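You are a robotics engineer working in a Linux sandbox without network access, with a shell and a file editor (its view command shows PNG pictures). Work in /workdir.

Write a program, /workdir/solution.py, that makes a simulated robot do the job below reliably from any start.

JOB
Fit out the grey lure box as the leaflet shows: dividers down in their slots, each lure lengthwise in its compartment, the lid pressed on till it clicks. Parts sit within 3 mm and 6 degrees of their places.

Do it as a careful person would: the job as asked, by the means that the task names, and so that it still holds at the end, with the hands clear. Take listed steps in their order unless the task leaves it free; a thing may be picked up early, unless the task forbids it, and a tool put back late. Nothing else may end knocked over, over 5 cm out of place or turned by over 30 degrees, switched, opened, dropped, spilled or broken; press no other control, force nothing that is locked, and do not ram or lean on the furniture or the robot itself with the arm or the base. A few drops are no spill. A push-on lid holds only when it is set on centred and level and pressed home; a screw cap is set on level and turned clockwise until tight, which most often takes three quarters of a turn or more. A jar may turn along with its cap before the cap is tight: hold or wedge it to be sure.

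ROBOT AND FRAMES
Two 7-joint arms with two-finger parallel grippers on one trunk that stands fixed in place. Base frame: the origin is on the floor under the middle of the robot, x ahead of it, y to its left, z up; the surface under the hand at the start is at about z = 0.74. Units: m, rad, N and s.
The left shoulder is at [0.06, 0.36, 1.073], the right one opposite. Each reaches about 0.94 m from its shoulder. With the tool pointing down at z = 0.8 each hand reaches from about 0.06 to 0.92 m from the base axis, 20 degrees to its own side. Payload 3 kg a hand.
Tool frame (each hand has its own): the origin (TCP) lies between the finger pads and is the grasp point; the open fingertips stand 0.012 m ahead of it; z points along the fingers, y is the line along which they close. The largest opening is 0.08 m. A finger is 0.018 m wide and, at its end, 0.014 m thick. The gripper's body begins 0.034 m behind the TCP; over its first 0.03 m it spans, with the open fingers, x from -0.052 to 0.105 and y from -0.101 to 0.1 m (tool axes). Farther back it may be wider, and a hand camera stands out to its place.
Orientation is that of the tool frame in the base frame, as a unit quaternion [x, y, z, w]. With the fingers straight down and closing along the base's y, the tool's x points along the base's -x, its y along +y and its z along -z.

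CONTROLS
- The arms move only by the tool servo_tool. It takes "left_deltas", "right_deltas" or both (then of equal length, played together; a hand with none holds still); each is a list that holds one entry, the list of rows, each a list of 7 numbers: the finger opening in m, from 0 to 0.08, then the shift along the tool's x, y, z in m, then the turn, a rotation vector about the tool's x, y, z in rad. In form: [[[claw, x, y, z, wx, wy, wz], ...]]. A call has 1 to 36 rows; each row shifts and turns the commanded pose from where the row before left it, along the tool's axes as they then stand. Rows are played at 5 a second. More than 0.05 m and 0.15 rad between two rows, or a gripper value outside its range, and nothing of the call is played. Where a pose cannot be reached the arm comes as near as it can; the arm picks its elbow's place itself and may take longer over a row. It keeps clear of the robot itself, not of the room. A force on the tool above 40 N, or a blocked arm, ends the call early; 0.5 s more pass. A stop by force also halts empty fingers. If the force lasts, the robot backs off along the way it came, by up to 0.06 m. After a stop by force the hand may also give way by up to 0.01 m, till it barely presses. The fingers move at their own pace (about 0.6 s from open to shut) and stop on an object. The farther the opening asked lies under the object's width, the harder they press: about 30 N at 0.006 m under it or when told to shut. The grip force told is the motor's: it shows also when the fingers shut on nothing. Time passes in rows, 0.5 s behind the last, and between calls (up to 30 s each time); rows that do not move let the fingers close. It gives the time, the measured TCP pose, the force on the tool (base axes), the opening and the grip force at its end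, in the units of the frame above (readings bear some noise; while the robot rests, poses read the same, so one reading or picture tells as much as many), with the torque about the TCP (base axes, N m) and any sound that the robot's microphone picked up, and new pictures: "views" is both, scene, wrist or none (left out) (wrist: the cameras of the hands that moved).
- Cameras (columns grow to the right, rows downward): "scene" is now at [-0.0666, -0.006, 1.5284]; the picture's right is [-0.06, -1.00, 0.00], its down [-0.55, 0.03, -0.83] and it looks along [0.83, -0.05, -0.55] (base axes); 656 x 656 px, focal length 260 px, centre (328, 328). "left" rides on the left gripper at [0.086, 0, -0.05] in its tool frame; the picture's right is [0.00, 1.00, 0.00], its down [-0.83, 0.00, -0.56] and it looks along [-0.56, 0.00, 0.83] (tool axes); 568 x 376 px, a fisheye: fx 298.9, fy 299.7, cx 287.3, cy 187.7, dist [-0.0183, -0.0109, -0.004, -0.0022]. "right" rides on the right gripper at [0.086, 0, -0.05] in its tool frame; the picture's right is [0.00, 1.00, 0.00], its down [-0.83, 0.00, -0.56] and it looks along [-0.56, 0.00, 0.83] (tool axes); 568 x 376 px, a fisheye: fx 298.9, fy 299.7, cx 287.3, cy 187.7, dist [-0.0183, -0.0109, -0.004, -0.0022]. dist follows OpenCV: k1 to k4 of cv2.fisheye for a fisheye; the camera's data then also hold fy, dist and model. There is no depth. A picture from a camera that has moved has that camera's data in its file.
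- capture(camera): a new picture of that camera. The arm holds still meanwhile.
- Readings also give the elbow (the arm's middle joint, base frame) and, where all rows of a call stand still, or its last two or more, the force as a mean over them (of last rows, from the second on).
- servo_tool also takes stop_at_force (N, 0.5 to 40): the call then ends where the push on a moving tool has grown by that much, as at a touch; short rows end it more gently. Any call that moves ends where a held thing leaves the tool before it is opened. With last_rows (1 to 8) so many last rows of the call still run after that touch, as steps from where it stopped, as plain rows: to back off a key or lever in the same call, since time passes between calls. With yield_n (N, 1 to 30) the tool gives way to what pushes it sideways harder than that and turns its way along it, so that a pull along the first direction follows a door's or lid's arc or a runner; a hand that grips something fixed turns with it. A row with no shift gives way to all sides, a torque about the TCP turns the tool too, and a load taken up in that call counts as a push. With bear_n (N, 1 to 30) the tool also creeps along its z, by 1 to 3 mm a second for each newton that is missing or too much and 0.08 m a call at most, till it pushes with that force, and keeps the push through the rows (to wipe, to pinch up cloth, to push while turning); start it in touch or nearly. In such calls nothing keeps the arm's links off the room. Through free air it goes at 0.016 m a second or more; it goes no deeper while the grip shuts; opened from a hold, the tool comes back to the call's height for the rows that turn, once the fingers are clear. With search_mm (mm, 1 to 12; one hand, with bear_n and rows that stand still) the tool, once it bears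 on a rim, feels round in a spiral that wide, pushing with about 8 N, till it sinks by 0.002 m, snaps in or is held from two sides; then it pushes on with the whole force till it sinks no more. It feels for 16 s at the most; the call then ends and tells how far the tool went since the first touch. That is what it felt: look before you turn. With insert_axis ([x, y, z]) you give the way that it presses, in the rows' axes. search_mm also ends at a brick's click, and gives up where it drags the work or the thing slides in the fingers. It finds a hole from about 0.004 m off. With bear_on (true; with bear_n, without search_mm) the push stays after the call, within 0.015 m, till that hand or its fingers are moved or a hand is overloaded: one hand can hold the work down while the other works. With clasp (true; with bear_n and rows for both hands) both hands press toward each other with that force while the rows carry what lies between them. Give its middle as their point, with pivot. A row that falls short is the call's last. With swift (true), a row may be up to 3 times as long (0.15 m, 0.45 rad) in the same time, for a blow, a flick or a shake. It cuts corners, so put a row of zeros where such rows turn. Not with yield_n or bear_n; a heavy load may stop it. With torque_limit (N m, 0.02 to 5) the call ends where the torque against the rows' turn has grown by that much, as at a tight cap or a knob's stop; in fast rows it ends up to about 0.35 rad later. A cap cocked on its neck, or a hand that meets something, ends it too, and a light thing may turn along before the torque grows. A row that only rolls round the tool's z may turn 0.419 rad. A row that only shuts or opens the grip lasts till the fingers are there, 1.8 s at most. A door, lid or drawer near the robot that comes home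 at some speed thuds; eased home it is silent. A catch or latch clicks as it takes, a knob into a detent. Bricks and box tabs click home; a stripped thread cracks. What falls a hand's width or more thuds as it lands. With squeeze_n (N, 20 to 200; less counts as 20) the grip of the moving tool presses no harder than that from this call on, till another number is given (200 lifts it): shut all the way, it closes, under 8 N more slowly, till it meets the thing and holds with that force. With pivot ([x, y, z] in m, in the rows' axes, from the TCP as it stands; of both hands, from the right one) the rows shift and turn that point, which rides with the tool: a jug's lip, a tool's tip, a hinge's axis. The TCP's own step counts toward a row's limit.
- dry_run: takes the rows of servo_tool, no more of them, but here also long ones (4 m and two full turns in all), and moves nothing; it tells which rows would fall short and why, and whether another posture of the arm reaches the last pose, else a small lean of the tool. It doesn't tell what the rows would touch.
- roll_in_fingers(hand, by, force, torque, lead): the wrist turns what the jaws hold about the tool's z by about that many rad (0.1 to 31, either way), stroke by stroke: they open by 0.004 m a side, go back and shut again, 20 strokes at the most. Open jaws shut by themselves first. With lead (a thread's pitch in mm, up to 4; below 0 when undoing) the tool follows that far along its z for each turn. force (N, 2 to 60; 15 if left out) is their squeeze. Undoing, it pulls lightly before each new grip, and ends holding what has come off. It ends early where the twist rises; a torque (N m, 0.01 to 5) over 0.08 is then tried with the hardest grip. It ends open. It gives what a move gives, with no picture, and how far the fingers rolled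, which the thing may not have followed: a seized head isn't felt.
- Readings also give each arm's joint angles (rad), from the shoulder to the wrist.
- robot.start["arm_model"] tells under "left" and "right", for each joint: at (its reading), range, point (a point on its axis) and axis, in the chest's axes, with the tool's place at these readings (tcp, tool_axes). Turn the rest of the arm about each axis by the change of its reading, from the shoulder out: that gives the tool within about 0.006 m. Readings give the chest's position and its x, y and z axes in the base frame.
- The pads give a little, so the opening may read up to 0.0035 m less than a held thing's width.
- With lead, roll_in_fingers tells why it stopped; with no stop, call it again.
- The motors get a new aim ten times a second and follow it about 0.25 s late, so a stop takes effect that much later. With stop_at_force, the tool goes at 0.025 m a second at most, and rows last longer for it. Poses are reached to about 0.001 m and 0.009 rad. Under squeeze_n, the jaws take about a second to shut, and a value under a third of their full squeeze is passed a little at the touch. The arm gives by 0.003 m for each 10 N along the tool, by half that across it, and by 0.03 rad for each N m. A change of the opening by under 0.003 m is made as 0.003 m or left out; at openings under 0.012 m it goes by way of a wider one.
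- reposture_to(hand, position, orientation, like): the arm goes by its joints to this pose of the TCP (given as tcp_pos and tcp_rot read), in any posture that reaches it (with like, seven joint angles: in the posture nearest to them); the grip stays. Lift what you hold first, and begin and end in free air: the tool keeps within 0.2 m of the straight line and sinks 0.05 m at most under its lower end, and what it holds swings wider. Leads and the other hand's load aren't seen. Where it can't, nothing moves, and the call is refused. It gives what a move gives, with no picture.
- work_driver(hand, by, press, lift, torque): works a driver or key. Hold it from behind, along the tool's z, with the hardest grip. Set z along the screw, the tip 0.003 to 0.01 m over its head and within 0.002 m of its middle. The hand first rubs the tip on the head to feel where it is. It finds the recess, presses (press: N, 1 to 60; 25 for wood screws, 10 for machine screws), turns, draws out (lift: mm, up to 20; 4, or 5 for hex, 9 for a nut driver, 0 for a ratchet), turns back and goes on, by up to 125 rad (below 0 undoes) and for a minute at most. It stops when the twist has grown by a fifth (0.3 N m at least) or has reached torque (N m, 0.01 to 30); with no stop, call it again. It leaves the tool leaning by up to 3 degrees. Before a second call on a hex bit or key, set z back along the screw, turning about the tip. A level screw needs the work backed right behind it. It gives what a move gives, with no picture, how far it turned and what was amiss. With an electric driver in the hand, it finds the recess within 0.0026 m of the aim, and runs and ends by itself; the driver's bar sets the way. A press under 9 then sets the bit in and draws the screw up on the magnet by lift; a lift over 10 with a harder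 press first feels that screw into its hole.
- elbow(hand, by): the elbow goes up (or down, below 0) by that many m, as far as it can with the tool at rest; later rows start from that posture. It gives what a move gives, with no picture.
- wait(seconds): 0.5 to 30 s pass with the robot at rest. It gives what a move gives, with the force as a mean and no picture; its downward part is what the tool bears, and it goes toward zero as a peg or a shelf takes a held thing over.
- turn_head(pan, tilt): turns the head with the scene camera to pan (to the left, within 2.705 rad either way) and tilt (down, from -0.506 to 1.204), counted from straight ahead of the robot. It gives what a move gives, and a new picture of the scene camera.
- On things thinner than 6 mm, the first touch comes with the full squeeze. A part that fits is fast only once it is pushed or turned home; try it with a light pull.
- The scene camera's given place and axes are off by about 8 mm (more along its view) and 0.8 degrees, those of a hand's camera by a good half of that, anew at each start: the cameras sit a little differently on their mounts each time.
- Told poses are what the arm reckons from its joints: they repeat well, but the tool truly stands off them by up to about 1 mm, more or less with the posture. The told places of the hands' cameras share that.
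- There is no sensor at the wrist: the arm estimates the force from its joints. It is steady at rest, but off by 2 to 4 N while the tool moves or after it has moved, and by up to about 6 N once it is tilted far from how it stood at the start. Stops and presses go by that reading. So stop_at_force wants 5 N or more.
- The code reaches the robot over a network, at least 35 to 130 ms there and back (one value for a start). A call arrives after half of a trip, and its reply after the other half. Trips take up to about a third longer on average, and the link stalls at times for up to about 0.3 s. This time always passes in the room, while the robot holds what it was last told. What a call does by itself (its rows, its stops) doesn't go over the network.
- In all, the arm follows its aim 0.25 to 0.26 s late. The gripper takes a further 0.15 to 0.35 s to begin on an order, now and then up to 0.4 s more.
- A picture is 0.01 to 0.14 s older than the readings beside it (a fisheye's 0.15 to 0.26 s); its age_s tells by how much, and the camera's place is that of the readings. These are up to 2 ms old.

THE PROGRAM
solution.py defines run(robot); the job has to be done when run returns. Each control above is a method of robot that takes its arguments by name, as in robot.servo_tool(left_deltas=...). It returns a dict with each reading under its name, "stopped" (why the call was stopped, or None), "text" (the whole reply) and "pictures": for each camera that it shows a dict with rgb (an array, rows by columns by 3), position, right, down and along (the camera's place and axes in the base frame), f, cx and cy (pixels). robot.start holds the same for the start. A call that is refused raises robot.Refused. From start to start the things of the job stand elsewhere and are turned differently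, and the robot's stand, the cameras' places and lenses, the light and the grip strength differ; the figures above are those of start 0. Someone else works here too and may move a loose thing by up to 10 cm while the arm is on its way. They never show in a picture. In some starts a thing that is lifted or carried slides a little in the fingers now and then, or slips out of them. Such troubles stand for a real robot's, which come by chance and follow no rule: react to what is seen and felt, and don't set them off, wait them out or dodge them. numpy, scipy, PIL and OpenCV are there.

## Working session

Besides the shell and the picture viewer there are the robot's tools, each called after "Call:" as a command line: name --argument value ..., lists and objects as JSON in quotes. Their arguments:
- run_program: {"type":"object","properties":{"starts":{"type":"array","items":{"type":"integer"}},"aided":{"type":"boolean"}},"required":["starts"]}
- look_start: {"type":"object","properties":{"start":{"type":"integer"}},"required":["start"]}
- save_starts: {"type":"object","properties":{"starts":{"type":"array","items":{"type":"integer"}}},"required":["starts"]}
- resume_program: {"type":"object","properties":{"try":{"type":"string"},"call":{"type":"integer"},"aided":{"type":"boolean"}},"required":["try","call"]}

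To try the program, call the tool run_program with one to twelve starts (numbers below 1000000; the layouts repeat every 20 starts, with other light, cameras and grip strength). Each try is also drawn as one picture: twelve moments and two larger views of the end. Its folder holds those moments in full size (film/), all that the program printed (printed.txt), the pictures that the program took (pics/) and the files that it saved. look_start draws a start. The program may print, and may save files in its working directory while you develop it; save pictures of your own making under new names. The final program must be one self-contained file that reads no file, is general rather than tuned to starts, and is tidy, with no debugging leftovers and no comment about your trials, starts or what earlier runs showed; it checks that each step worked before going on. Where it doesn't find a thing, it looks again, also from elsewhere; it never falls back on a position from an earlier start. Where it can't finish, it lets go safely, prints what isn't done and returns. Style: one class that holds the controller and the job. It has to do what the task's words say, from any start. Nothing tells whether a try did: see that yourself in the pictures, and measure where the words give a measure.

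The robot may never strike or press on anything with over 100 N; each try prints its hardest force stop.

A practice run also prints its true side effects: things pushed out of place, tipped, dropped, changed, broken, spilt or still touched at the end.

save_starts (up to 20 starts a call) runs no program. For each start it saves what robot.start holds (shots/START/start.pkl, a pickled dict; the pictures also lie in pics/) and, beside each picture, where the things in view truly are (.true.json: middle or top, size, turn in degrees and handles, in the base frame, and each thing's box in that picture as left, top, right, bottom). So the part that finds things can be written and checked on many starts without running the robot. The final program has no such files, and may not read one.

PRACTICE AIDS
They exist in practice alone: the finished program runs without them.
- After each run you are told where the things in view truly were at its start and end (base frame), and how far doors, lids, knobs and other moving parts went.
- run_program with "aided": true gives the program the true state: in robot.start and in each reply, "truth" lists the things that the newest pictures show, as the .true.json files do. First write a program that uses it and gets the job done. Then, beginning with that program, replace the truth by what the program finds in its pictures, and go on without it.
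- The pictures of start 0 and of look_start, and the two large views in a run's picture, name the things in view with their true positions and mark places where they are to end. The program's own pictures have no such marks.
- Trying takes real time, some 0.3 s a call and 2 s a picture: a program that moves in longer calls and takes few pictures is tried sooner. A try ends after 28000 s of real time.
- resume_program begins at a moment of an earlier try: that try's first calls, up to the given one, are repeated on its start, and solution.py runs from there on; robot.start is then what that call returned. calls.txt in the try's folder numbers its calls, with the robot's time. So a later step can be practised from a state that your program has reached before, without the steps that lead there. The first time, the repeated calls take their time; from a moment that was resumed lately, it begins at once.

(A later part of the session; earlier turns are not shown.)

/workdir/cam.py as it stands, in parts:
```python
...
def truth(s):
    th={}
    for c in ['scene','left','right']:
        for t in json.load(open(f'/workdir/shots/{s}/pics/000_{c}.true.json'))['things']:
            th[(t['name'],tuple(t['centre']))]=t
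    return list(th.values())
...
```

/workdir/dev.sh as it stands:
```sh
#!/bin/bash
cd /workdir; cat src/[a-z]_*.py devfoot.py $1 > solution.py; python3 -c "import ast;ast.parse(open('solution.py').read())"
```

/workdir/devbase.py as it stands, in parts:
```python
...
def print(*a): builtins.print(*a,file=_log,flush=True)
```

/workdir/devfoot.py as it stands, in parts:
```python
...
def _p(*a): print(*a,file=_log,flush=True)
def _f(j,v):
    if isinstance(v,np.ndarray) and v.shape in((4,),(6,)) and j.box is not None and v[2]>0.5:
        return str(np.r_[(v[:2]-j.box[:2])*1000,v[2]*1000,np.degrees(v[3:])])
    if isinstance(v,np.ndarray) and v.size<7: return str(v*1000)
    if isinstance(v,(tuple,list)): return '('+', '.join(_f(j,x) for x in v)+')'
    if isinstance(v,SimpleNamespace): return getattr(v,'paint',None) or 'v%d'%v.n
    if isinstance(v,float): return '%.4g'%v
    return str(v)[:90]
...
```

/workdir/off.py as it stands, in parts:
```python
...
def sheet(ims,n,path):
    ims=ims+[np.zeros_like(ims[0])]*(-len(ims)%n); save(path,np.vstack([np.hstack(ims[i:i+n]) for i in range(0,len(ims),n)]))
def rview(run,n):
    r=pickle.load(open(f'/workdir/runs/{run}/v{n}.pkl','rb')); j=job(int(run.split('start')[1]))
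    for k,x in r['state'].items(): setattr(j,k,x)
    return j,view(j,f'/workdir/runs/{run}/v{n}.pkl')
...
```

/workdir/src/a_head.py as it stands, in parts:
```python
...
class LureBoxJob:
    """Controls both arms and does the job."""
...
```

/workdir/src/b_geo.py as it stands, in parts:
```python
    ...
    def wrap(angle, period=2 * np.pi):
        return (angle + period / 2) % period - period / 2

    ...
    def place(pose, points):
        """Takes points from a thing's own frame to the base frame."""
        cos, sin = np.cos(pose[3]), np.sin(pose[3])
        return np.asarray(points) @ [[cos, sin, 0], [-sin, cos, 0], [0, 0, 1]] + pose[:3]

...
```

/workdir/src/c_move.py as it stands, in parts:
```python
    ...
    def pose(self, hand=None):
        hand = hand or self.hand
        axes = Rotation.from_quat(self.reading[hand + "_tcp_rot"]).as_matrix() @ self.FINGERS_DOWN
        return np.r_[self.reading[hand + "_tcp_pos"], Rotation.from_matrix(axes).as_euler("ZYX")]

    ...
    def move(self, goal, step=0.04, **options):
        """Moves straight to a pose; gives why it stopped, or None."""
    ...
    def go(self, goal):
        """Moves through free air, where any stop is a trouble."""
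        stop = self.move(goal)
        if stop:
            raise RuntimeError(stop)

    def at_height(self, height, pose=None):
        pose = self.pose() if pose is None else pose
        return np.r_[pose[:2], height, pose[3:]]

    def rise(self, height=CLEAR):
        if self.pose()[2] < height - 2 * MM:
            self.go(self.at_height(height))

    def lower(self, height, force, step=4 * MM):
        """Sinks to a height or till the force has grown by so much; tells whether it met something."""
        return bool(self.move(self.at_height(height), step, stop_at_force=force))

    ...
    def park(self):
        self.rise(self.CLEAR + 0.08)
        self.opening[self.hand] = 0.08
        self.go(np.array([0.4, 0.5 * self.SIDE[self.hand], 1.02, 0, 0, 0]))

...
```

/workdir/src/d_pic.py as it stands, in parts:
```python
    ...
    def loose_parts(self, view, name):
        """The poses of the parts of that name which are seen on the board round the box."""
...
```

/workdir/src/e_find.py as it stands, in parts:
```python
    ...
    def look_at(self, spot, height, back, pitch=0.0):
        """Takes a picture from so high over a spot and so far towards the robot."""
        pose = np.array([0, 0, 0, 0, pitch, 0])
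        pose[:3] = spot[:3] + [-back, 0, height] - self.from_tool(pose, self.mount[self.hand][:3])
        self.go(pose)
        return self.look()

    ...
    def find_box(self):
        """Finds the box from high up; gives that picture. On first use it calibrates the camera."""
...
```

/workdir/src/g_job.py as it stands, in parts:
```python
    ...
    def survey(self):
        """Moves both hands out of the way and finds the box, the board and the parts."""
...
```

```bash
cd /workdir && cat off.py; ls; ls runs | tail -30; ls shots | head -30; cat runs/020_start0/log.txt | cut -c1-230 | head -150
```

```text
"""offline harness"""
import sys,pickle,numpy as np,glob,types
from scipy.spatial.transform import Rotation as Rot
from cam import truth,save
exec(''.join(open(f).read() for f in sorted(glob.glob('/workdir/src/[a-z]_*.py'))))
np.set_printoptions(precision=2,suppress=True,linewidth=220)
class Fake:
    def __init__(s,st): s.start=pickle.load(open(f'/workdir/shots/{st%20}/start.pkl','rb'))
    def capture(s,camera): return s.r
def job(st): return LureBoxJob(Fake(st))
def view(j,f,gap=None):
    r=pickle.load(open(f,'rb')); h=list(r['pictures'])[0]; j.robot.r=r; j.hand=h
    j.reading={h+'_tcp_pos':r['pose'][0],h+'_tcp_rot':Rot.from_matrix(r['pose'][1]).as_quat(),h+'_finger_gap':r['gap']}
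    v=j.look(); v.truth=r.get('truth'); return v
def tr(v,key,near=None):
    L=[t for t in v.truth if key in t['name']]
    if not L: return None
    return min(L,key=lambda t:0 if near is None else np.linalg.norm(np.array(t['centre'][:2])-near[:2]))
def calibrated(s,use=(0,1,2),verbose=False):
    j=job(s); c=np.array([t for t in truth(s) if 'grey' in t['name']][0]['centre']); c[2]=0.788
    for h in ('left','right'):
        m0=j.mount[h].copy()
        j.place_camera(view(j,f'runs/006_start{s}/cal_{h}0.pkl')); m1=j.mount[h].copy()
        V=[view(j,f'runs/006_start{s}/cal_{h}{i}.pkl') for i in use]
        box=j.spot_box(V[0]); j.refine_camera(V,box)
        if verbose:
            print(s,h[0],'spot',(box[:3]-c)*1000,'coarse',(m1-m0)[:3]*1000,'fine',(j.mount[h]-m0)[:3]*1000,np.degrees((j.mount[h]-m0)[3:]),j.balance[h])
            E=np.array([j.fit_box(view(j,f'runs/006_start{s}/cal_{h}{i}.pkl'),box)-np.r_[c,0] for i in range(6)])*[1000,1000,1000,57.3]
            print('      fits mean',E.mean(0),'std',E.std(0))
    j.box=np.r_[c,0]
    return j
def cached(s):
    j=job(s); j.mount,j.balance,j.box=pickle.load(open('/workdir/cal.pkl','rb'))[s]; return j
def overlay(j,v,part,pose,half=70,zoom=3,extra=None):
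    im=np.clip(v.rgb,0,255).astype(np.uint8); c=j.project(v,pose[None,:3])[0]
    M=np.array([[zoom,0,zoom*(half-c[0])],[0,zoom,zoom*(half-c[1])]]); im=cv2.warpAffine(im,M,(2*half*zoom,)*2,flags=cv2.INTER_CUBIC)
    _,px,_=j.outline(v,part,pose)
    for p in px@M[:,:2].T+M[:,2]: cv2.circle(im,(int(round(p[0])),int(round(p[1]))),1,(0,255,255),-1)
    return im
def sheet(ims,n,path):
    ims=ims+[np.zeros_like(ims[0])]*(-len(ims)%n); save(path,np.vstack([np.hstack(ims[i:i+n]) for i in range(0,len(ims),n)]))
def rview(run,n):
    r=pickle.load(open(f'/workdir/runs/{run}/v{n}.pkl','rb')); j=job(int(run.split('start')[1]))
    for k,x in r['state'].items(): setattr(j,k,x)
    return j,view(j,f'/workdir/runs/{run}/v{n}.pkl')
def crop(v,c,half,zoom,gain=1):
    M=np.array([[zoom,0,zoom*(half-c[0])],[0,zoom,zoom*(half-c[1])]],float); return np.clip(cv2.warpAffine(v.rgb*gain,M,(2*half*zoom,)*2,flags=cv2.INTER_CUBIC),0,255).astype(np.uint8),M
def dots(im,M,px,col=(0,255,255),r=1):
    for p in px@M[:,:2].T+M[:,2]: cv2.circle(im,(int(round(p[0])),int(round(p[1]))),r,col,-1)
cal.pkl
cam.py
dev.sh
devbase.py
devfoot.py
e1.py
e10.py
e11.py
e12.py
e13.py
e14.py
e15.py
e16.py
e2.py
e3.py
e4.py
e5.py
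e6.py
e7.py
e8.py
e9.py
ks.pkl
mk.sh
off.py
pics
runs
shots
show.py
solution.py
src
start0
t1.py
t10.py
t11.py
t12.py
t13.py
t14.py
t15.py
t16.py
t17.py
t18.py
t19.py
t2.py
t20.py
t21.py
t22.py
t3.py
t4.py
t5.py
t6.py
t7.py
t8.py
t9.py
tab.py
v
x1.py
005_start6
006_start0
006_start1
006_start10
006_start14
006_start2
006_start5
007_start1
008_start2
009_start4
010_start4
011_start1
011_start2
011_start3
011_start7
011_start8
011_start9
012_start1
013_start9
014_start1
015_start1
016_start1
017_start0
017_start4
017_start6
017_start7
018_start6
019_start0
020_start0
021_start6
0
1
10
11
12
13
14
15
16
17
18
19
2
3
4
5
6
7
8
9
> survey () t 0.0 left
 > find_box () t 4.8 left
  - see_box (v5) = None [624.3 -50.6 787.7] yaw 0.09 TRUE est-true [-0.7 -0.6 -0.3] rel.b
 < find_box  = v5 
 - spot_board (v5) = [ 45.    0.1 754.    0.1] 
< survey  = True 
> set_divider ((-44.5, -35.3)) t 14.3 left
  > find_box () t 19.9 right
   - see_box (v10) = None [623.9 -50.7 787.6] yaw 0.39 TRUE est-true [-1.1 -0.7 -0.4] rel.b
  < find_box  = v10 
 - find (divider) = [ -67.5 -248.5  771.5   -1. ] 
 - pick_up (divider, [ -67.5 -248.5  771.5   -1. ]) = [ -67.2 -248.3  771.5    0. ] gap 0.0020
 - see_box (v13) = None [623.4 -49.6 789.1] yaw 0.59 TRUE est-true [-1.6  0.4  1.1] rel.b
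 - divider_foot (v13, 0.0275) = [ 0.3 -0.2 27.5] TRUE est-true [-1.1 -0.2  0.3] rel.box [-46. -36.] yaw -90.0 tilt 0 z [0.797, 0.826]
 - see_box (v14) = None [624.  -49.5 789.2] yaw 0.41 TRUE est-true [-1.   0.5  1.2] rel.b
 - divider_foot (v14, 0.0275) = [ 0.3 -0.2 27.5] TRUE est-true [-1.4 -0.3  0.1] rel.box [-44. -35.] yaw -89.0 tilt 1 z [0.794, 0.824]
 - lower (0.7817, 6) = True at [-43.3 -36.1 785.7   0.3   0.2   0.2] F [1.9, 0.1, 0.9] 
 > divider_is_down ((-44.5, -35.3)) t 48.4 right
  - see_box (v15) = None [624.3 -49.8 788.7] yaw 0.36 TRUE est-true [-0.7  0.2  0.7] rel.b
 < divider_is_down  = True 
< set_divider  = True 
> set_divider ((-44.5, 35.3)) t 49.6 right
 - find (divider) = [ -68.2 -291.3  771.5  179. ] 
 - pick_up (divider, [ -68.2 -291.3  771.5  179. ]) = [ -67.4 -291.2  771.5  179.7] gap 0.0020
 - see_box (v18) = None [623.7 -49.8 789.3] yaw 0.62 TRUE est-true [-1.3  0.2  1.3] rel.b
 - divider_foot (v18, 0.0281) = [-0.  -0.3 28.1] TRUE est-true [-1.5 -0.3  0.3] rel.box [-45.  36.] yaw -89.0 tilt 1 z [0.797, 0.827]
 - lower (0.7824, 6) = True at [-44.2  34.5 786.2   0.5   0.2  -0.3] F [-0.1, -1.4, -1.3] 
 > divider_is_down ((-44.5, 35.3)) t 67.9 right
  - see_box (v19) = None [624.4 -50.5 788.7] yaw 0.45 TRUE est-true [-0.6 -0.5  0.7] rel.b
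 < divider_is_down  = True 
< set_divider  = True 
> set_divider ((0, 0)) t 69.1 right
 - find (divider) = [ -70.7 -164.5  771.5    0.2] 
 - pick_up (divider, [ -70.7 -164.5  771.5    0.2]) = [ -67.5 -164.8  771.5   -0.4] gap 0.0020
 - see_box (v23) = None [624.  -50.3 789. ] yaw 0.50 TRUE est-true [-1.  -0.3  1. ] rel.b
 - divider_foot (v23, 0.0278) = [ 0.7 -0.2 27.8] TRUE est-true [-0.8 -0.6 -0.1] rel.box [0. 0.] yaw -90.0 tilt 0 z [0.797, 0.826]
 - lower (0.7818, 6) = True at [  0.7   0.3 785.9   0.6  -0.    0.2] F [1.8, -1.2, -0.4] 
 > divider_is_down ((0, 0)) t 88.5 right
  - see_box (v24) = None [623.5 -51.2 788.6] yaw 0.52 TRUE est-true [-1.5 -1.2  0.6] rel.b
 < divider_is_down  = True 
< set_divider  = True 
> set_divider ((44.5, 0)) t 89.7 right
 - find (divider) = [ -67.  -205.9  771.5  179.7] 
 - pick_up (divider, [ -67.  -205.9  771.5  179.7]) = [ -65.8 -206.2  771.5  179.3] gap 0.0020
 - see_box (v27) = None [623.6 -50.4 788.8] yaw 0.50 TRUE est-true [-1.4 -0.4  0.8] rel.b
 - divider_foot (v27, 0.0285) = [ 1.3 -0.1 28.5] TRUE est-true [-1.1 -0.1 -0.3] rel.box [42.  0.] yaw -89.0 tilt 1 z [0.796, 0.826]
 - see_box (v28) = None [623.8 -51.3 788.3] yaw 0.58 TRUE est-true [-1.2 -1.3  0.3] rel.b
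 - divider_foot (v28, 0.0285) = [ 1.4 -0.1 28.5] TRUE est-true [-1.4 -0.6 -0.1] rel.box [45.  0.] yaw -90.0 tilt 0 z [0.794, 0.824]
 - lower (0.7818, 6) = True at [ 45.9   0.9 786.6   0.8   0.   -0.1] F [0.7, 0.3, 0.0] 
 > divider_is_down ((44.5, 0)) t 108.5 right
  - see_box (v29) = None [623.5 -50.8 787.9] yaw 0.42 TRUE est-true [-1.5 -0.8 -0.1] rel.b
 < divider_is_down  = True 
< set_divider  = True 
> pack_lure (green) t 109.7 right
 - find (green) = [  56.2 -194.4  762.   -89. ] 
 - pick_up (green, [  56.2 -194.4  762.   -89. ]) = [  55.4 -194.2  762.   -89.7] gap 0.0203
 - seat_in_hand (v32, green, [   -9.3     0.4     5.8 -3141.6]) = ([  -10.9     0.3     5.8 -3141.6], 0.6797) TRUE est-true [-1.   1.5  0. ] rel.box [  55. -195.] yaw 174.0 tilt 90 z [0.754, 0.77]
 - see_box (v33) = None [625.  -49.8 789.6] yaw 0.59 TRUE est-true [0.  0.2 1.6] rel.box 
 - seat_in_hand (v33, green, [  -10.9     0.3     5.8 -3141.6]) = ([  -10.6     0.4     5.8 -3141.6], 0.6309) TRUE est-true [-1.2  1.2  0.1] rel.box [44. 50.] yaw 154.0 tilt 90 z [0.801, 0.817]
 - see_box (v34) = None [624.6 -51.3 787.9] yaw 0.45 TRUE est-true [-0.4 -1.3 -0.1] rel.b
 - packed_lure (v34, green) = [ 43.9  46.4 765.9 -90. ] err [-0.2 -7.   0.  -0.4] TRUE est-true [-0.5 -0.9 -0.1] rel.box [44. 46.] yaw -153.0 tilt 90 z [0.758, 0.774]
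< pack_lure  = True 
> centre_lure (green) t 132.4 right
 - see_box (v35) = None [624.4 -51.4 788.8] yaw 0.27 TRUE est-true [-0.6 -1.4  0.8] rel.b
 - packed_lure (v35, green) = [ 44.1  46.6 766.8 -90.2] err [-0.2 -6.7  0.  -0.5] TRUE est-true [-0.5 -0.8  0.8] rel.box [44. 46.] yaw -153.0 tilt 90 z [0.758, 0.774]
 > drag (green, [ 44.1  46.6 766.8 -90.2], [ 44.2  53.2 766.8 -89.7]) t 141.8 left
  - lower (0.7818, 5, 0.003) = True at [ 44.8  50.1 786.4   0.3  -0.5   0.2] F [0.5, -0.1, 1.2] 
< centre_lure  = False 
> centre_lure (green) t 151.0 left
 - see_box (v36) = None [624.5 -51.  789.3] yaw 0.27 TRUE est-true [-0.5 -1.   1.3] rel.b
 - packed_lure (v36, green) = [ 45.   52.2 767.3 -89.9] err [ 0.7 -1.  -0.  -0.2] TRUE est-true [-0.5 -0.8  1.3] rel.box [45. 52.] yaw -101.0 tilt 90 z [0.758, 0.774]
< centre_lure  = True 
> pack_lure (pink) t 152.2 left
 - find (pink) = [   1.7 -194.9  763.5  -85.6] 
 ! pick_up the pink is not where it was last seen
! pack_lure the pink is not where it was last seen
> let_go () t 164.2 right
> find_box () t 166.5 right
< find_box  = v39 
> pack_lure (pink) t 169.7 right
 - find (pink) = [  48.6 -212.2  763.5  -90.6] 
 - pick_up (pink, [  48.6 -212.2  763.5  -90.6]) = [  47.3 -211.8  763.5  -91.2] gap 0.0203
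 - seat_in_hand (v42, pink, [   -8.8     0.      6.  -3141.6]) = ([   -9.8     0.3     6.  -3141.6], 0.6259) TRUE est-true [-1.5 -0.5 -0.5] rel.box [  48. -211.] yaw 174.0 tilt 90 z [0.754, 0.773]
 ! see_box the box is not where it was last seen
! pack_lure the box is not where it was last seen
> let_go () t 188.4 right
 * play stopped in row 8 (right hand): the held thing left the tool; the commanded pose is now the measured one [] [  47.3 -221.3  818.5   89.    -0.5    0.2] 0.0
 - lower (0.7695, 8) = True at [  47.2 -220.8  785.4   89.    -0.4    0.2] F [2.2, 0.4, -0.1] 
> find_box () t 197.9 right
< find_box  = v44 
> pack_lure (pink) t 201.1 right
 - find (pink) = [  48.5 -199.8  763.5  -86.5] 
 - pick_up (pink, [  48.5 -199.8  763.5  -86.5]) = [  46.8 -199.9  763.5  -90.2] gap 0.0203
 - seat_in_hand (v48, pink, [  -10.4    -0.6     6.  -3141.6]) = ([  -11.2     0.5     6.  -3141.6], 0.6266) TRUE est-true [-0.6  0.2 -0.5] rel.box [  45. -200.] yaw 0.0 tilt 90 z [0.754, 0.773]
 * play stopped in row 9 (right hand): the held thing left the tool; the commanded pose is now the measured one [] [ 91.  143.  814.6  90.4   0.5  -0.2] 0.0
! pack_lure stopped in row 9 (right hand): the held thing left the tool; the commanded pose is now the measured one
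> let_go () t 218.2 right
> find_box () t 220.2 right
< find_box  = v49 
> pack_lure (pink) t 223.4 right
 - find (pink) = [ 98.2 106.  763.5  76. ] 
 - free_spot (pink, [ 98.2 106.  763.5  76. ]) = [ 98.2 121.  763.5  76. ] 
 > drag (pink, [ 98.2 106.  763.5  76. ], [ 98.2 121.  763.5  76. ]) t 230.6 left
  - lower (0.78, 5, 0.003) = True at [ 98.9 111.3 785.6   0.6   0.    0. ] F [0.4, -0.8, 0.7] 
< pack_lure  = False 
> pack_lure (pink) t 242.1 left
 - find (pink) = [ 90.2  86.8 763.5 -88.9] 
 - free_spot (pink, [ 90.2  86.8 763.5 -88.9]) = [ 90.2 136.8 763.5 -88.9] 
 > drag (pink, [ 90.2  86.8 763.5 -88.9], [ 90.2 136.8 763.5 -88.9]) t 243.3 left
  - lower (0.78, 5, 0.003) = True at [ 90.7  91.8 785.4   0.6  -0.3  -0. ] F [-0.1, -0.5, 0.6] 
< pack_lure  = False 
> pack_lure (pink) t 254.4 left
 - find (pink) = [ 91.  100.7 763.5 -89.3] 
 - free_spot (pink, [ 91.  100.7 763.5 -89.3]) = [ 91.  135.7 763.5 -89.3] 
 > drag (pink, [ 91.  100.7 763.5 -89.3], [ 91.  135.7 763.5 -89.3]) t 255.6 left
  - lower (0.78, 5, 0.003) = True at [ 91.  105.7 785.4   0.5  -0.2   0.1] F [-0.1, -1.6, -0.5] 
< pack_lure  = False 
> pack_lure (pink) t 264.6 left
 - find (pink) = [ 91.8 104.8 763.5 -89.4] 
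 - free_spot (pink, [ 91.8 104.8 763.5 -89.4]) = [ 91.8 134.8 763.5 -89.4] 
 > drag (pink, [ 91.8 104.8 763.5 -89.4], [ 91.8 134.8 763.5 -89.4]) t 265.8 left
  - lower (0.78, 5, 0.003) = True at [ 91.8 109.  785.4   0.5   0.1   0. ] F [-2.3, 0.2, 1.9] 
< pack_lure  = False 
> pack_lure (pink) t 276.5 left
 - find (pink) = [ 92.3 118.7 763.5 -89.4] 
 - free_spot (pink, [ 92.3 118.7 763.5 -89.4]) = [ 92.3 133.7 763.5 -89.4] 
 > drag (pink, [ 92.3 118.7 763.5 -89.4], [ 92.3 133.7 763.5 -89.4]) t 277.7 left
  - lower (0.78, 5, 0.003) = True at [ 92.3 123.4 785.3   0.6   0.1   0. ] F [0.6, -1.5, 1.0] 
< pack_lure  = False 
> let_go () t 287.4 left
```

Call:
look_start --start 0

```text
time_s: 0.0
left_tcp_pos: [0.407, 0.0549, 1.0878]
left_tcp_rot: [0.0, 1.0, 0.0, 0.0]
left_force: [0.0, 0.0, 0.0]
left_ft_torque: [0.0, 0.0, 0.0]
left_finger_gap: 0.08
left_grip_force: 0.1
left_joint angles: [0.557, -0.272, 0.155, 2.321, 0.047, 1.089, 0.684]
left_elbow: [0.048, 0.3532, 1.3991]
right_tcp_pos: [0.5246, -0.4251, 1.0652]
right_tcp_rot: [-0.001, 1.0, -0.001, -0.002]
right_force: [0.0, 0.0, 0.0]
right_ft_torque: [0.0, 0.0, 0.0]
right_finger_gap: 0.08
right_grip_force: 0.1
right_joint angles: [-0.131, -0.225, -0.007, 2.337, -0.005, 1.031, -0.138]
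right_elbow: [0.07, -0.3623, 1.399]
chest position: [0.0001, 0.0001, 1.0729]
chest axes: [[1.0, 0.0004, 0.0], [-0.0004, 1.0, 0.0], [0.0, 0.0, 1.0]]
head pan, tilt: [-0.061, 0.585]
pictures: runs/022_start0/pics/000_scene.png, runs/022_start0/pics/000_right.png, runs/022_start0/pics/000_left.png
```

View /workdir/runs/022_start0/pics/000_scene.png

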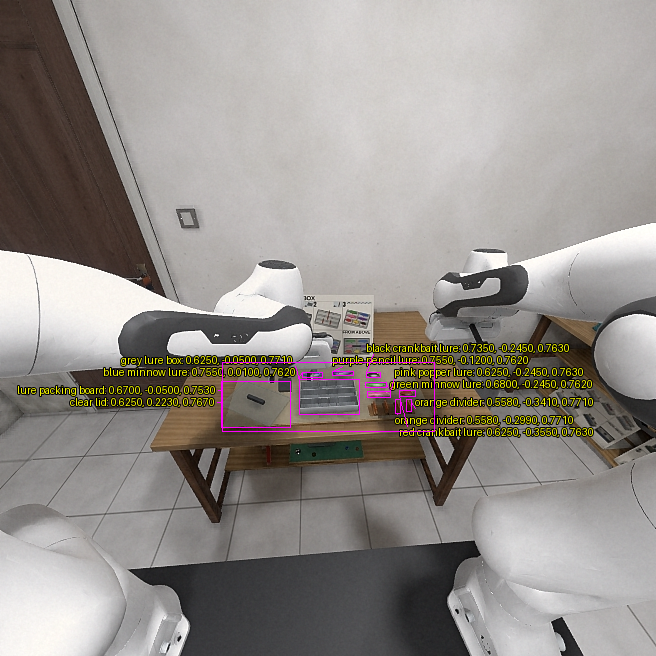

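```bash
cd /workdir && cat > t23.py <<'E'
from off import *
ims=[]
for n in (5,33,43,49):
    j,v=rview('020_start0',n); ims.append(np.clip(v.rgb,0,255).astype(np.uint8))
sheet(ims,2,'v/o.png')
E
python3 t23.py; cat cam.py | head -30; cat shots/0/pics/000_scene.true.json | head -c 3500
```

```text
import numpy as np, cv2, json, pickle
def project(p, P):
    P=np.asarray(P,float); d=P-np.asarray(p['position'])
    x=d@np.asarray(p['right']); y=d@np.asarray(p['down']); z=d@np.asarray(p['along'])
    if p.get('model')=='fisheye':
        r=np.hypot(x,y); th=np.arctan2(r,z); k=p['dist']; t2=th*th
        td=th*(1+t2*(k[0]+t2*(k[1]+t2*(k[2]+t2*k[3]))))
        s=td/np.maximum(r,1e-9)
        return np.stack([p['cx']+p['f']*x*s,p['cy']+p['fy']*y*s],-1)
    return np.stack([p['cx']+p['f']*x/z,p['cy']+p['f']*y/z],-1)
def ortho(p,c,w,h,z,res):
    "top view: up = +x, left = +y"
    ys=c[1]+w/2-(np.arange(int(w/res))+.5)*res; xs=c[0]+h/2-(np.arange(int(h/res))+.5)*res
    Y,X=np.meshgrid(ys,xs); uv=project(p,np.stack([X,Y,np.full_like(X,z)],-1)).astype(np.float32)
    return cv2.remap(p['rgb'],uv[...,0],uv[...,1],cv2.INTER_CUBIC)
def load(path):
    p=json.load(open(path.replace('.png','.json'))); p['rgb']=cv2.imread(path)[...,::-1].copy(); return p
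def truth(s):
    th={}
    for c in ['scene','left','right']:
        for t in json.load(open(f'/workdir/shots/{s}/pics/000_{c}.true.json'))['things']:
            th[(t['name'],tuple(t['centre']))]=t
    return list(th.values())
def save(path,im): cv2.imwrite(path,np.ascontiguousarray(im[...,::-1]))
def ray(p,uv):
    uv=np.asarray(uv,float)
    if p.get('model')=='fisheye':
        x=(uv[...,0]-p['cx'])/p['f']; y=(uv[...,1]-p['cy'])/p['fy']; td=np.hypot(x,y); th=td.copy(); k=p['dist']
        for _ in range(10):
            t2=th*th; th=td/(1+t2*(k[0]+t2*(k[1]+t2*(k[2]+t2*k[3]))))
{"time_s": 0.0, "things": [{"name": "orange divider", "centre": [0.558, -0.215, 0.771], "size": [0.003, 0.04, 0.029], "yaw": -90.0, "tilt": 0, "foot_top_z": [0.757, 0.786]}, {"name": "orange divider", "centre": [0.558, -0.257, 0.771], "size": [0.003, 0.04, 0.029], "yaw": -90.0, "tilt": 0, "foot_top_z": [0.757, 0.786]}, {"name": "orange divider", "centre": [0.558, -0.299, 0.771], "size": [0.003, 0.04, 0.029], "yaw": -90.0, "tilt": 0, "foot_top_z": [0.757, 0.786], "box": [395, 399, 400, 413]}, {"name": "orange divider", "centre": [0.558, -0.341, 0.771], "size": [0.003, 0.04, 0.029], "yaw": -90.0, "tilt": 0, "foot_top_z": [0.757, 0.786], "box": [406, 399, 411, 411]}, {"name": "green minnow lure", "centre": [0.68, -0.245, 0.762], "size": [0.016, 0.021, 0.087], "yaw": -76.0, "tilt": 90, "foot_top_z": [0.754, 0.77], "box": [365, 382, 386, 387]}, {"name": "blue minnow lure", "centre": [0.755, 0.01, 0.762], "size": [0.016, 0.021, 0.087], "yaw": -76.0, "tilt": 90, "foot_top_z": [0.754, 0.77], "box": [302, 372, 322, 377]}, {"name": "pink popper lure", "centre": [0.625, -0.245, 0.763], "size": [0.019, 0.021, 0.089], "yaw": -88.0, "tilt": 90, "foot_top_z": [0.754, 0.773], "box": [367, 391, 390, 397]}, {"name":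 "purple pencil lure", "centre": [0.755, -0.12, 0.762], "size": [0.017, 0.019, 0.092], "yaw": -76.0, "tilt": 90, "foot_top_z": [0.754, 0.771], "box": [332, 371, 353, 375]}, {"name": "red crankbait lure", "centre": [0.625, -0.355, 0.763], "size": [0.018, 0.024, 0.055], "yaw": -81.0, "tilt": 90, "foot_top_z": [0.754, 0.772], "box": [399, 390, 415, 396]}, {"name": "yellow crankbait lure", "centre": [0.775, 0.12, 0.763], "size": [0.018, 0.024, 0.055], "yaw": -81.0, "tilt": 90, "foot_top_z": [0.754, 0.772]}, {"name": "black crankbait lure", "centre": [0.735, -0.245, 0.763], "size": [0.018, 0.024, 0.055], "yaw": -81.0, "tilt": 90, "foot_top_z": [0.754, 0.772], "box": [366, 372, 380, 377]}, {"name": "clear lid", "centre": [0.625, 0.223, 0.767], "size": [0.222, 0.141, 0.026], "yaw": 61.0, "tilt": 0, "foot_top_z": [0.754, 0.78], "box": [221, 381, 290, 427]}, {"name": "grey lure box", "centre": [0.625, -0.05, 0.771], "size": [0.216, 0.135, 0.034], "yaw": -90.0, "tilt": 0, "foot_top_z": [0.754, 0.788], "box": [299, 379, 359, 414]}, {"name": "lure packing board", "centre": [0.67, -0.05, 0.753], "size": [0.75, 0.3, 0.026], "yaw": -90.0, "tilt": 0, "foot_top_z": [0.74, 0.766], "box": [222, 362, 434, 431]}]}
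```

View /workdir/v/o.png

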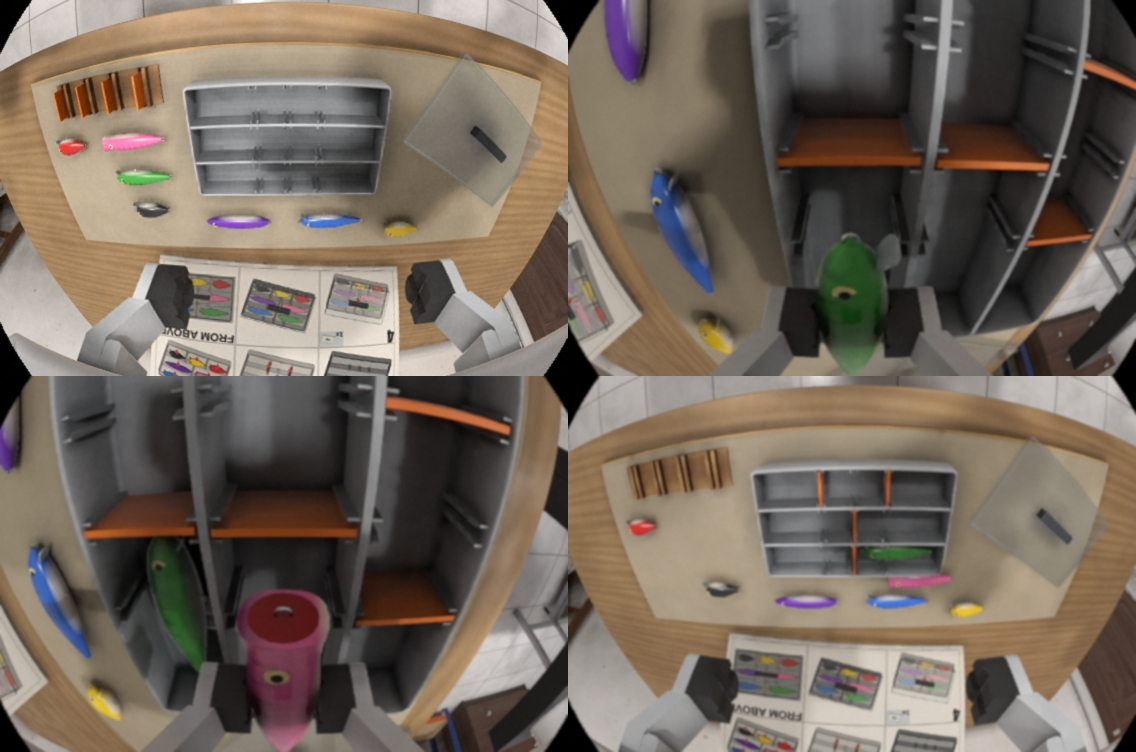

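```bash
cd /workdir && cat x1.py | head -40; cat > x2.py <<'E'

def run(robot):
    j=LureBoxJob(robot); j.survey()
    def show(name,spot,key=None):
        v=j.look_at(spot,0.17,0.085)
        f=j.loose_parts(v,name) if name in j.parts else []
        t=[t for t in v.truth if (key or name) in t['name']][0]
        _p('   ##',name,'v',v.n,'seen',_f(j,f[:1]),'true',(np.array(t['centre'][:2])-j.box[:2])*1000,t['foot_top_z'],t['yaw'],t['tilt'])
        return f[0] if f else None
    def push(start,way,height,opening):
        j.opening[j.hand]=opening
        p=np.r_[start[:2],height,j.wrap(np.arctan2(way[1],way[0]),np.pi),0,0]
        j.go(j.at_height(j.CLEAR,p)); j.lower(height,6,0.015)
        r=j.move(j.pose()+np.r_[way[:2],0,0,0,0],0.005,stop_at_force=15)
        _p('   push',r,_f(j,j.pose()),j.reading[j.hand+'_force'])
        j.go(j.pose()-np.r_[way[:2]/np.linalg.norm(way[:2])*0.003,0,0,0,0]); j.rise()
    for name,d,op in (('yellow',-0.03,0.012),('blue',0.015,0.024),('blue',-0.035,0.024),('purple',-0.035,0.024)):
        p=show(name,j.seen[name]); part=j.parts[name]
        n=np.array([-np.sin(p[3]),np.cos(p[3]),0]); n*=np.sign(n[0]*d)
        c=j.place(p,[{'yellow':0.005,'blue':0.005,'purple':-0.003}[name],0,0])
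        push(c-n*(part.size[1]/2+0.013),n*(abs(d)+0.004),0.768,op)
        q=show(name,p)
        if q is not None: j.seen[name]=q
    push(j.place(j.box,[0.0675+0.013,0,0]),np.array([-0.04,0,0]),0.79,0.08)
    b=j.box.copy(); j.find_box(); _p('box moved',(j.box-b)*[1000,1000,1000,57.3])
    show('blue',j.seen['blue'])
    j.park()
E
./dev.sh x2.py
```

```text
def run(robot):
    j=LureBoxJob(robot); j.survey(); j.use(np.array([0.7,-0.3]))
    def true(n): return [np.r_[t['centre'],t['yaw']] for t in robot.capture(camera=j.hand)['truth'] if n in t['name']][0]
    for n,d,press in (('purple',(-0.015,0),1.2),('purple',(0.015,0),3),('purple',(0,-0.015),1.2),('purple',(0,0.015),3),('black',(0.02,0),1.2),('black',(0,-0.02),1.2),('black',(-0.02,0),3),('black',(0,0.02),5)):
        j.look_at(j.seen[n],0.17,0.08); p=true(n); j.set_fingers(0)
        j.go(np.r_[p[:2],0.815,0,0,0]); j.go(np.r_[p[:2],0.81,0,0,0]); j.lower(0.775,5,0.003); f0=j.reading[j.hand+'_force']
        j.move(j.pose()-[0,0,press*MM,0,0,0]); f1=j.reading[j.hand+'_force']; a=j.pose()
        s=j.move(j.pose()+np.r_[d,0,0,0,0],3*MM); f2=j.reading[j.hand+'_force']; b=j.pose(); j.rise()
        j.look_at(j.seen[n],0.17,0.08); q=true(n)
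        _p('DRAG',n,d,press,'hand',(b-a)[:3]*1000,'lure',(q-p)*[1000,1000,1000,1],f0,f1,f2,s)
```

Call:
run_program --starts '[6]' --aided true

```text
start 6: the program ran to its end; ended at 77 s after 58 calls; force stops 0; side effects: none; picture: runs/023_start6/film.png
truly, at the start (base frame, m): orange divider middle [0.408, -0.165, 0.771], turned -90.0 degrees; orange divider middle [0.408, -0.207, 0.771], turned -90.0 degrees; orange divider middle [0.408, -0.249, 0.771], turned -90.0 degrees; orange divider middle [0.408, -0.291, 0.771], turned -90.0 degrees; green minnow lure middle [0.53, -0.195, 0.762], turned -76.0 degrees; blue minnow lure middle [0.605, 0.06, 0.762], turned -76.0 degrees; pink popper lure middle [0.475, -0.195, 0.763], turned -88.0 degrees; purple pencil lure middle [0.605, -0.07, 0.762], turned -76.0 degrees; red crankbait lure middle [0.475, -0.305, 0.763], turned -81.0 degrees; yellow crankbait lure middle [0.625, 0.17, 0.763], turned -81.0 degrees; black crankbait lure middle [0.585, -0.195, 0.763], turned -81.0 degrees; clear lid middle [0.48, 0.252, 0.767], turned -90.0 degrees; lure box leaflet middle [0.795, 0.017, 0.873], turned -88.0 degrees; lure packing board middle [0.52, 0.0, 0.753], turned -90.0 degrees; grey lure box middle [0.475, 0.0, 0.771], turned -90.0 degrees
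truly, at the end (base frame, m): orange divider middle [0.408, -0.165, 0.771], turned -90.0 degrees; orange divider middle [0.408, -0.207, 0.771], turned -90.0 degrees; orange divider middle [0.408, -0.249, 0.771], turned -90.0 degrees; orange divider middle [0.408, -0.291, 0.771], turned -90.0 degrees; green minnow lure middle [0.53, -0.195, 0.762], turned -69.0 degrees; blue minnow lure middle [0.583, 0.06, 0.762], turned -68.0 degrees; pink popper lure middle [0.475, -0.195, 0.763], turned -87.0 degrees; purple pencil lure middle [0.569, -0.072, 0.762], turned -69.0 degrees; red crankbait lure middle [0.475, -0.305, 0.763], turned -76.0 degrees; yellow crankbait lure middle [0.595, 0.168, 0.763], turned -73.0 degrees; black crankbait lure middle [0.585, -0.195, 0.763], turned -76.0 degrees; clear lid middle [0.48, 0.252, 0.767], turned -90.0 degrees
```

```bash
cd /workdir && cut -c1-200 runs/023_start6/log.txt; python3 - <<'E'
from cam import *
for s in range(20):
    T=truth(s); b=np.array([t for t in T if 'grey' in t['name']][0]['centre'])
    l=[t for t in T if 'clear' in t['name']]; f=[t for t in T if 'leaflet' in t['name']]
    print(s,b[:2],[(np.round((np.array(t['centre'])-b)[:2]*1000),t['yaw']) for t in l],[(np.round((np.array(t['centre'])-b)[:2]*1000),t['yaw'],t['size'],t['tilt'],t['foot_top_z']) for t in f])
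E
```

```text
> survey () t 0.0 left
 > find_box () t 4.5 left
  - see_box (v5) = None [473.6   0.7 787. ] yaw 0.04 TRUE est-true [-1.4  0.7 -1. ] rel.b
 < find_box  = v5 
 - spot_board (v5) = [ 45.   2. 754.   0.] 
< survey  = True 
   ## yellow v 6 seen ([151.6 169.  763.  -87.2]) true [151.4 169.3] [0.754, 0.772] -81.0 90
- lower (0.768, 6, 0.015) = False at [176.8 165.5 768.4   2.9   0.1   0.5] F [2.3, 0.7, 3.1] 
   push None [142.9 163.4 767.9   2.9   0.1   0.5] [3.5, -0.1, 3.4]
   ## yellow v 7 seen ([121.9 165.8 763.  -88.9]) true [121.4 167.3] [0.754, 0.772] -78.0 90
   ## blue v 8 seen ([130.8  58.7 762.  -89.8]) true [131.4  59.3] [0.754, 0.77] -76.0 90
- lower (0.768, 6, 0.015) = False at [107.   53.4 768.7   0.5   0.1   0. ] F [0.8, -0.8, 2.1] 
   push None [126.   53.5 768.1   0.5   0.1   0. ] [0.9, 1.4, 3.1]
   ## blue v 9 seen ([145.2  58.6 762.  -89.1]) true [145.4  60.3] [0.754, 0.77] -76.0 90
   ## blue v 10 seen ([144.9  59.2 762.  -89.3]) true [145.4  60.3] [0.754, 0.77] -76.0 90
- lower (0.768, 6, 0.015) = False at [168.5  54.5 768.1   0.7   0.5   0.1] F [0.4, 0.8, 3.4] 
   push None [129.4  54.9 768.4   0.7   0.5   0.1] [3.0, 0.8, 1.2]
   ## blue v 11 seen ([108.1  58.2 762.  -89.3]) true [109.4  59.3] [0.754, 0.77] -75.0 90
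   ## purple v 12 seen ([129.8 -72.1 762.5 -89.8]) true [131.4 -70.7] [0.754, 0.771] -75.0 90
- lower (0.768, 6, 0.015) = False at [153.1 -68.9 767.7   0.2  -0.1  -0. ] F [0.3, -0.4, 3.3] 
   push None [113.7 -69.4 767.9   0.2  -0.1  -0. ] [2.4, 1.3, 0.3]
   ## purple v 13 seen ([ 94.5 -74.  762.5 -90.3]) true [ 95.4 -72.7] [0.754, 0.771] -75.0 90
- lower (0.79, 6, 0.015) = False at [ 81.    1.  789.1  -0.3   0.2  -0. ] F [1.5, 0.4, 3.2] 
   push None [ 41.3   0.7 789.4  -0.3   0.2  -0. ] [3.2, -0.9, 0.4]
> find_box () t 67.4 left
< find_box  = v14 
box moved [-34.9  -1.4  -0.4   0.2]
   ## blue v 15 seen ([144.4  59.5 762.  -89.1]) true [144.3  60.6] [0.754, 0.77] -68.0 90
0 [ 0.625 -0.05 ] [(array([  0., 273.]), 61.0)] []
1 [0.625 0.15 ] [(array([-20., 345.]), 104.0)] []
2 [0.475 0.   ] [(array([ -9., 240.]), -14.0)] [(array([344.,  22.]), -88.0, [0.42, 0.193, 0.265], 0, [0.74, 1.005])]
3 [0.575 0.   ] [(array([  5., 252.]), -90.0)] [(array([344., -30.]), -82.0, [0.42, 0.193, 0.265], 0, [0.74, 1.005])]
4 [ 0.575 -0.05 ] [(array([-18., 237.]), 91.0)] [(array([343., -13.]), -91.0, [0.42, 0.193, 0.265], 0, [0.74, 1.005])]
5 [0.475 0.15 ] [(array([-40., 313.]), 114.0)] [(array([325., -31.]), -85.0, [0.42, 0.193, 0.265], 0, [0.74, 1.005])]
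6 [0.475 0.   ] [(array([  5., 252.]), -90.0)] [(array([320.,  17.]), -88.0, [0.42, 0.193, 0.265], 0, [0.74, 1.005])]
7 [0.525 0.1  ] [(array([  5., 252.]), -90.0)] []
8 [0.575 0.1  ] [(array([ 13., 278.]), -99.0)] [(array([312.,  93.]), -91.0, [0.42, 0.193, 0.265], 0, [0.74, 1.005])]
9 [0.475 0.   ] [(array([-20., 266.]), 58.0)] [(array([334.,  55.]), -97.0, [0.42, 0.193, 0.265], 0, [0.74, 1.005])]
10 [0.425 0.1  ] [(array([-19., 231.]), 171.0)] [(array([319., -53.]), -92.0, [0.42, 0.193, 0.265], 0, [0.74, 1.005])]
11 [0.625 0.1  ] [(array([-70., 301.]), -86.0)] []
12 [0.475 0.05 ] [(array([-17., 293.]), 24.0)] [(array([336.,  14.]), -95.0, [0.42, 0.193, 0.265], 0, [0.74, 1.005])]
13 [0.475 0.   ] [(array([-14., 323.]), -87.0)] [(array([328.,  56.]), -94.0, [0.42, 0.193, 0.265], 0, [0.74, 1.005])]
14 [0.575 0.05 ] [(array([-45., 246.]), 99.0)] []
15 [0.625 0.1  ] [(array([-40., 325.]), -81.0)] []
16 [0.525 0.   ] [(array([-24., 320.]), -63.0)] [(array([340., -28.]), -97.0, [0.42, 0.193, 0.265], 0, [0.74, 1.005])]
17 [0.525 0.1  ] [(array([-23., 275.]), -103.0)] []
18 [0.575 0.15 ] [(array([-11., 260.]), -80.0)] []
19 [0.475 0.1  ] [(array([-59., 292.]), -87.0)] [(array([339.,  74.]), -82.0, [0.42, 0.193, 0.265], 0, [0.74, 1.005])]
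```

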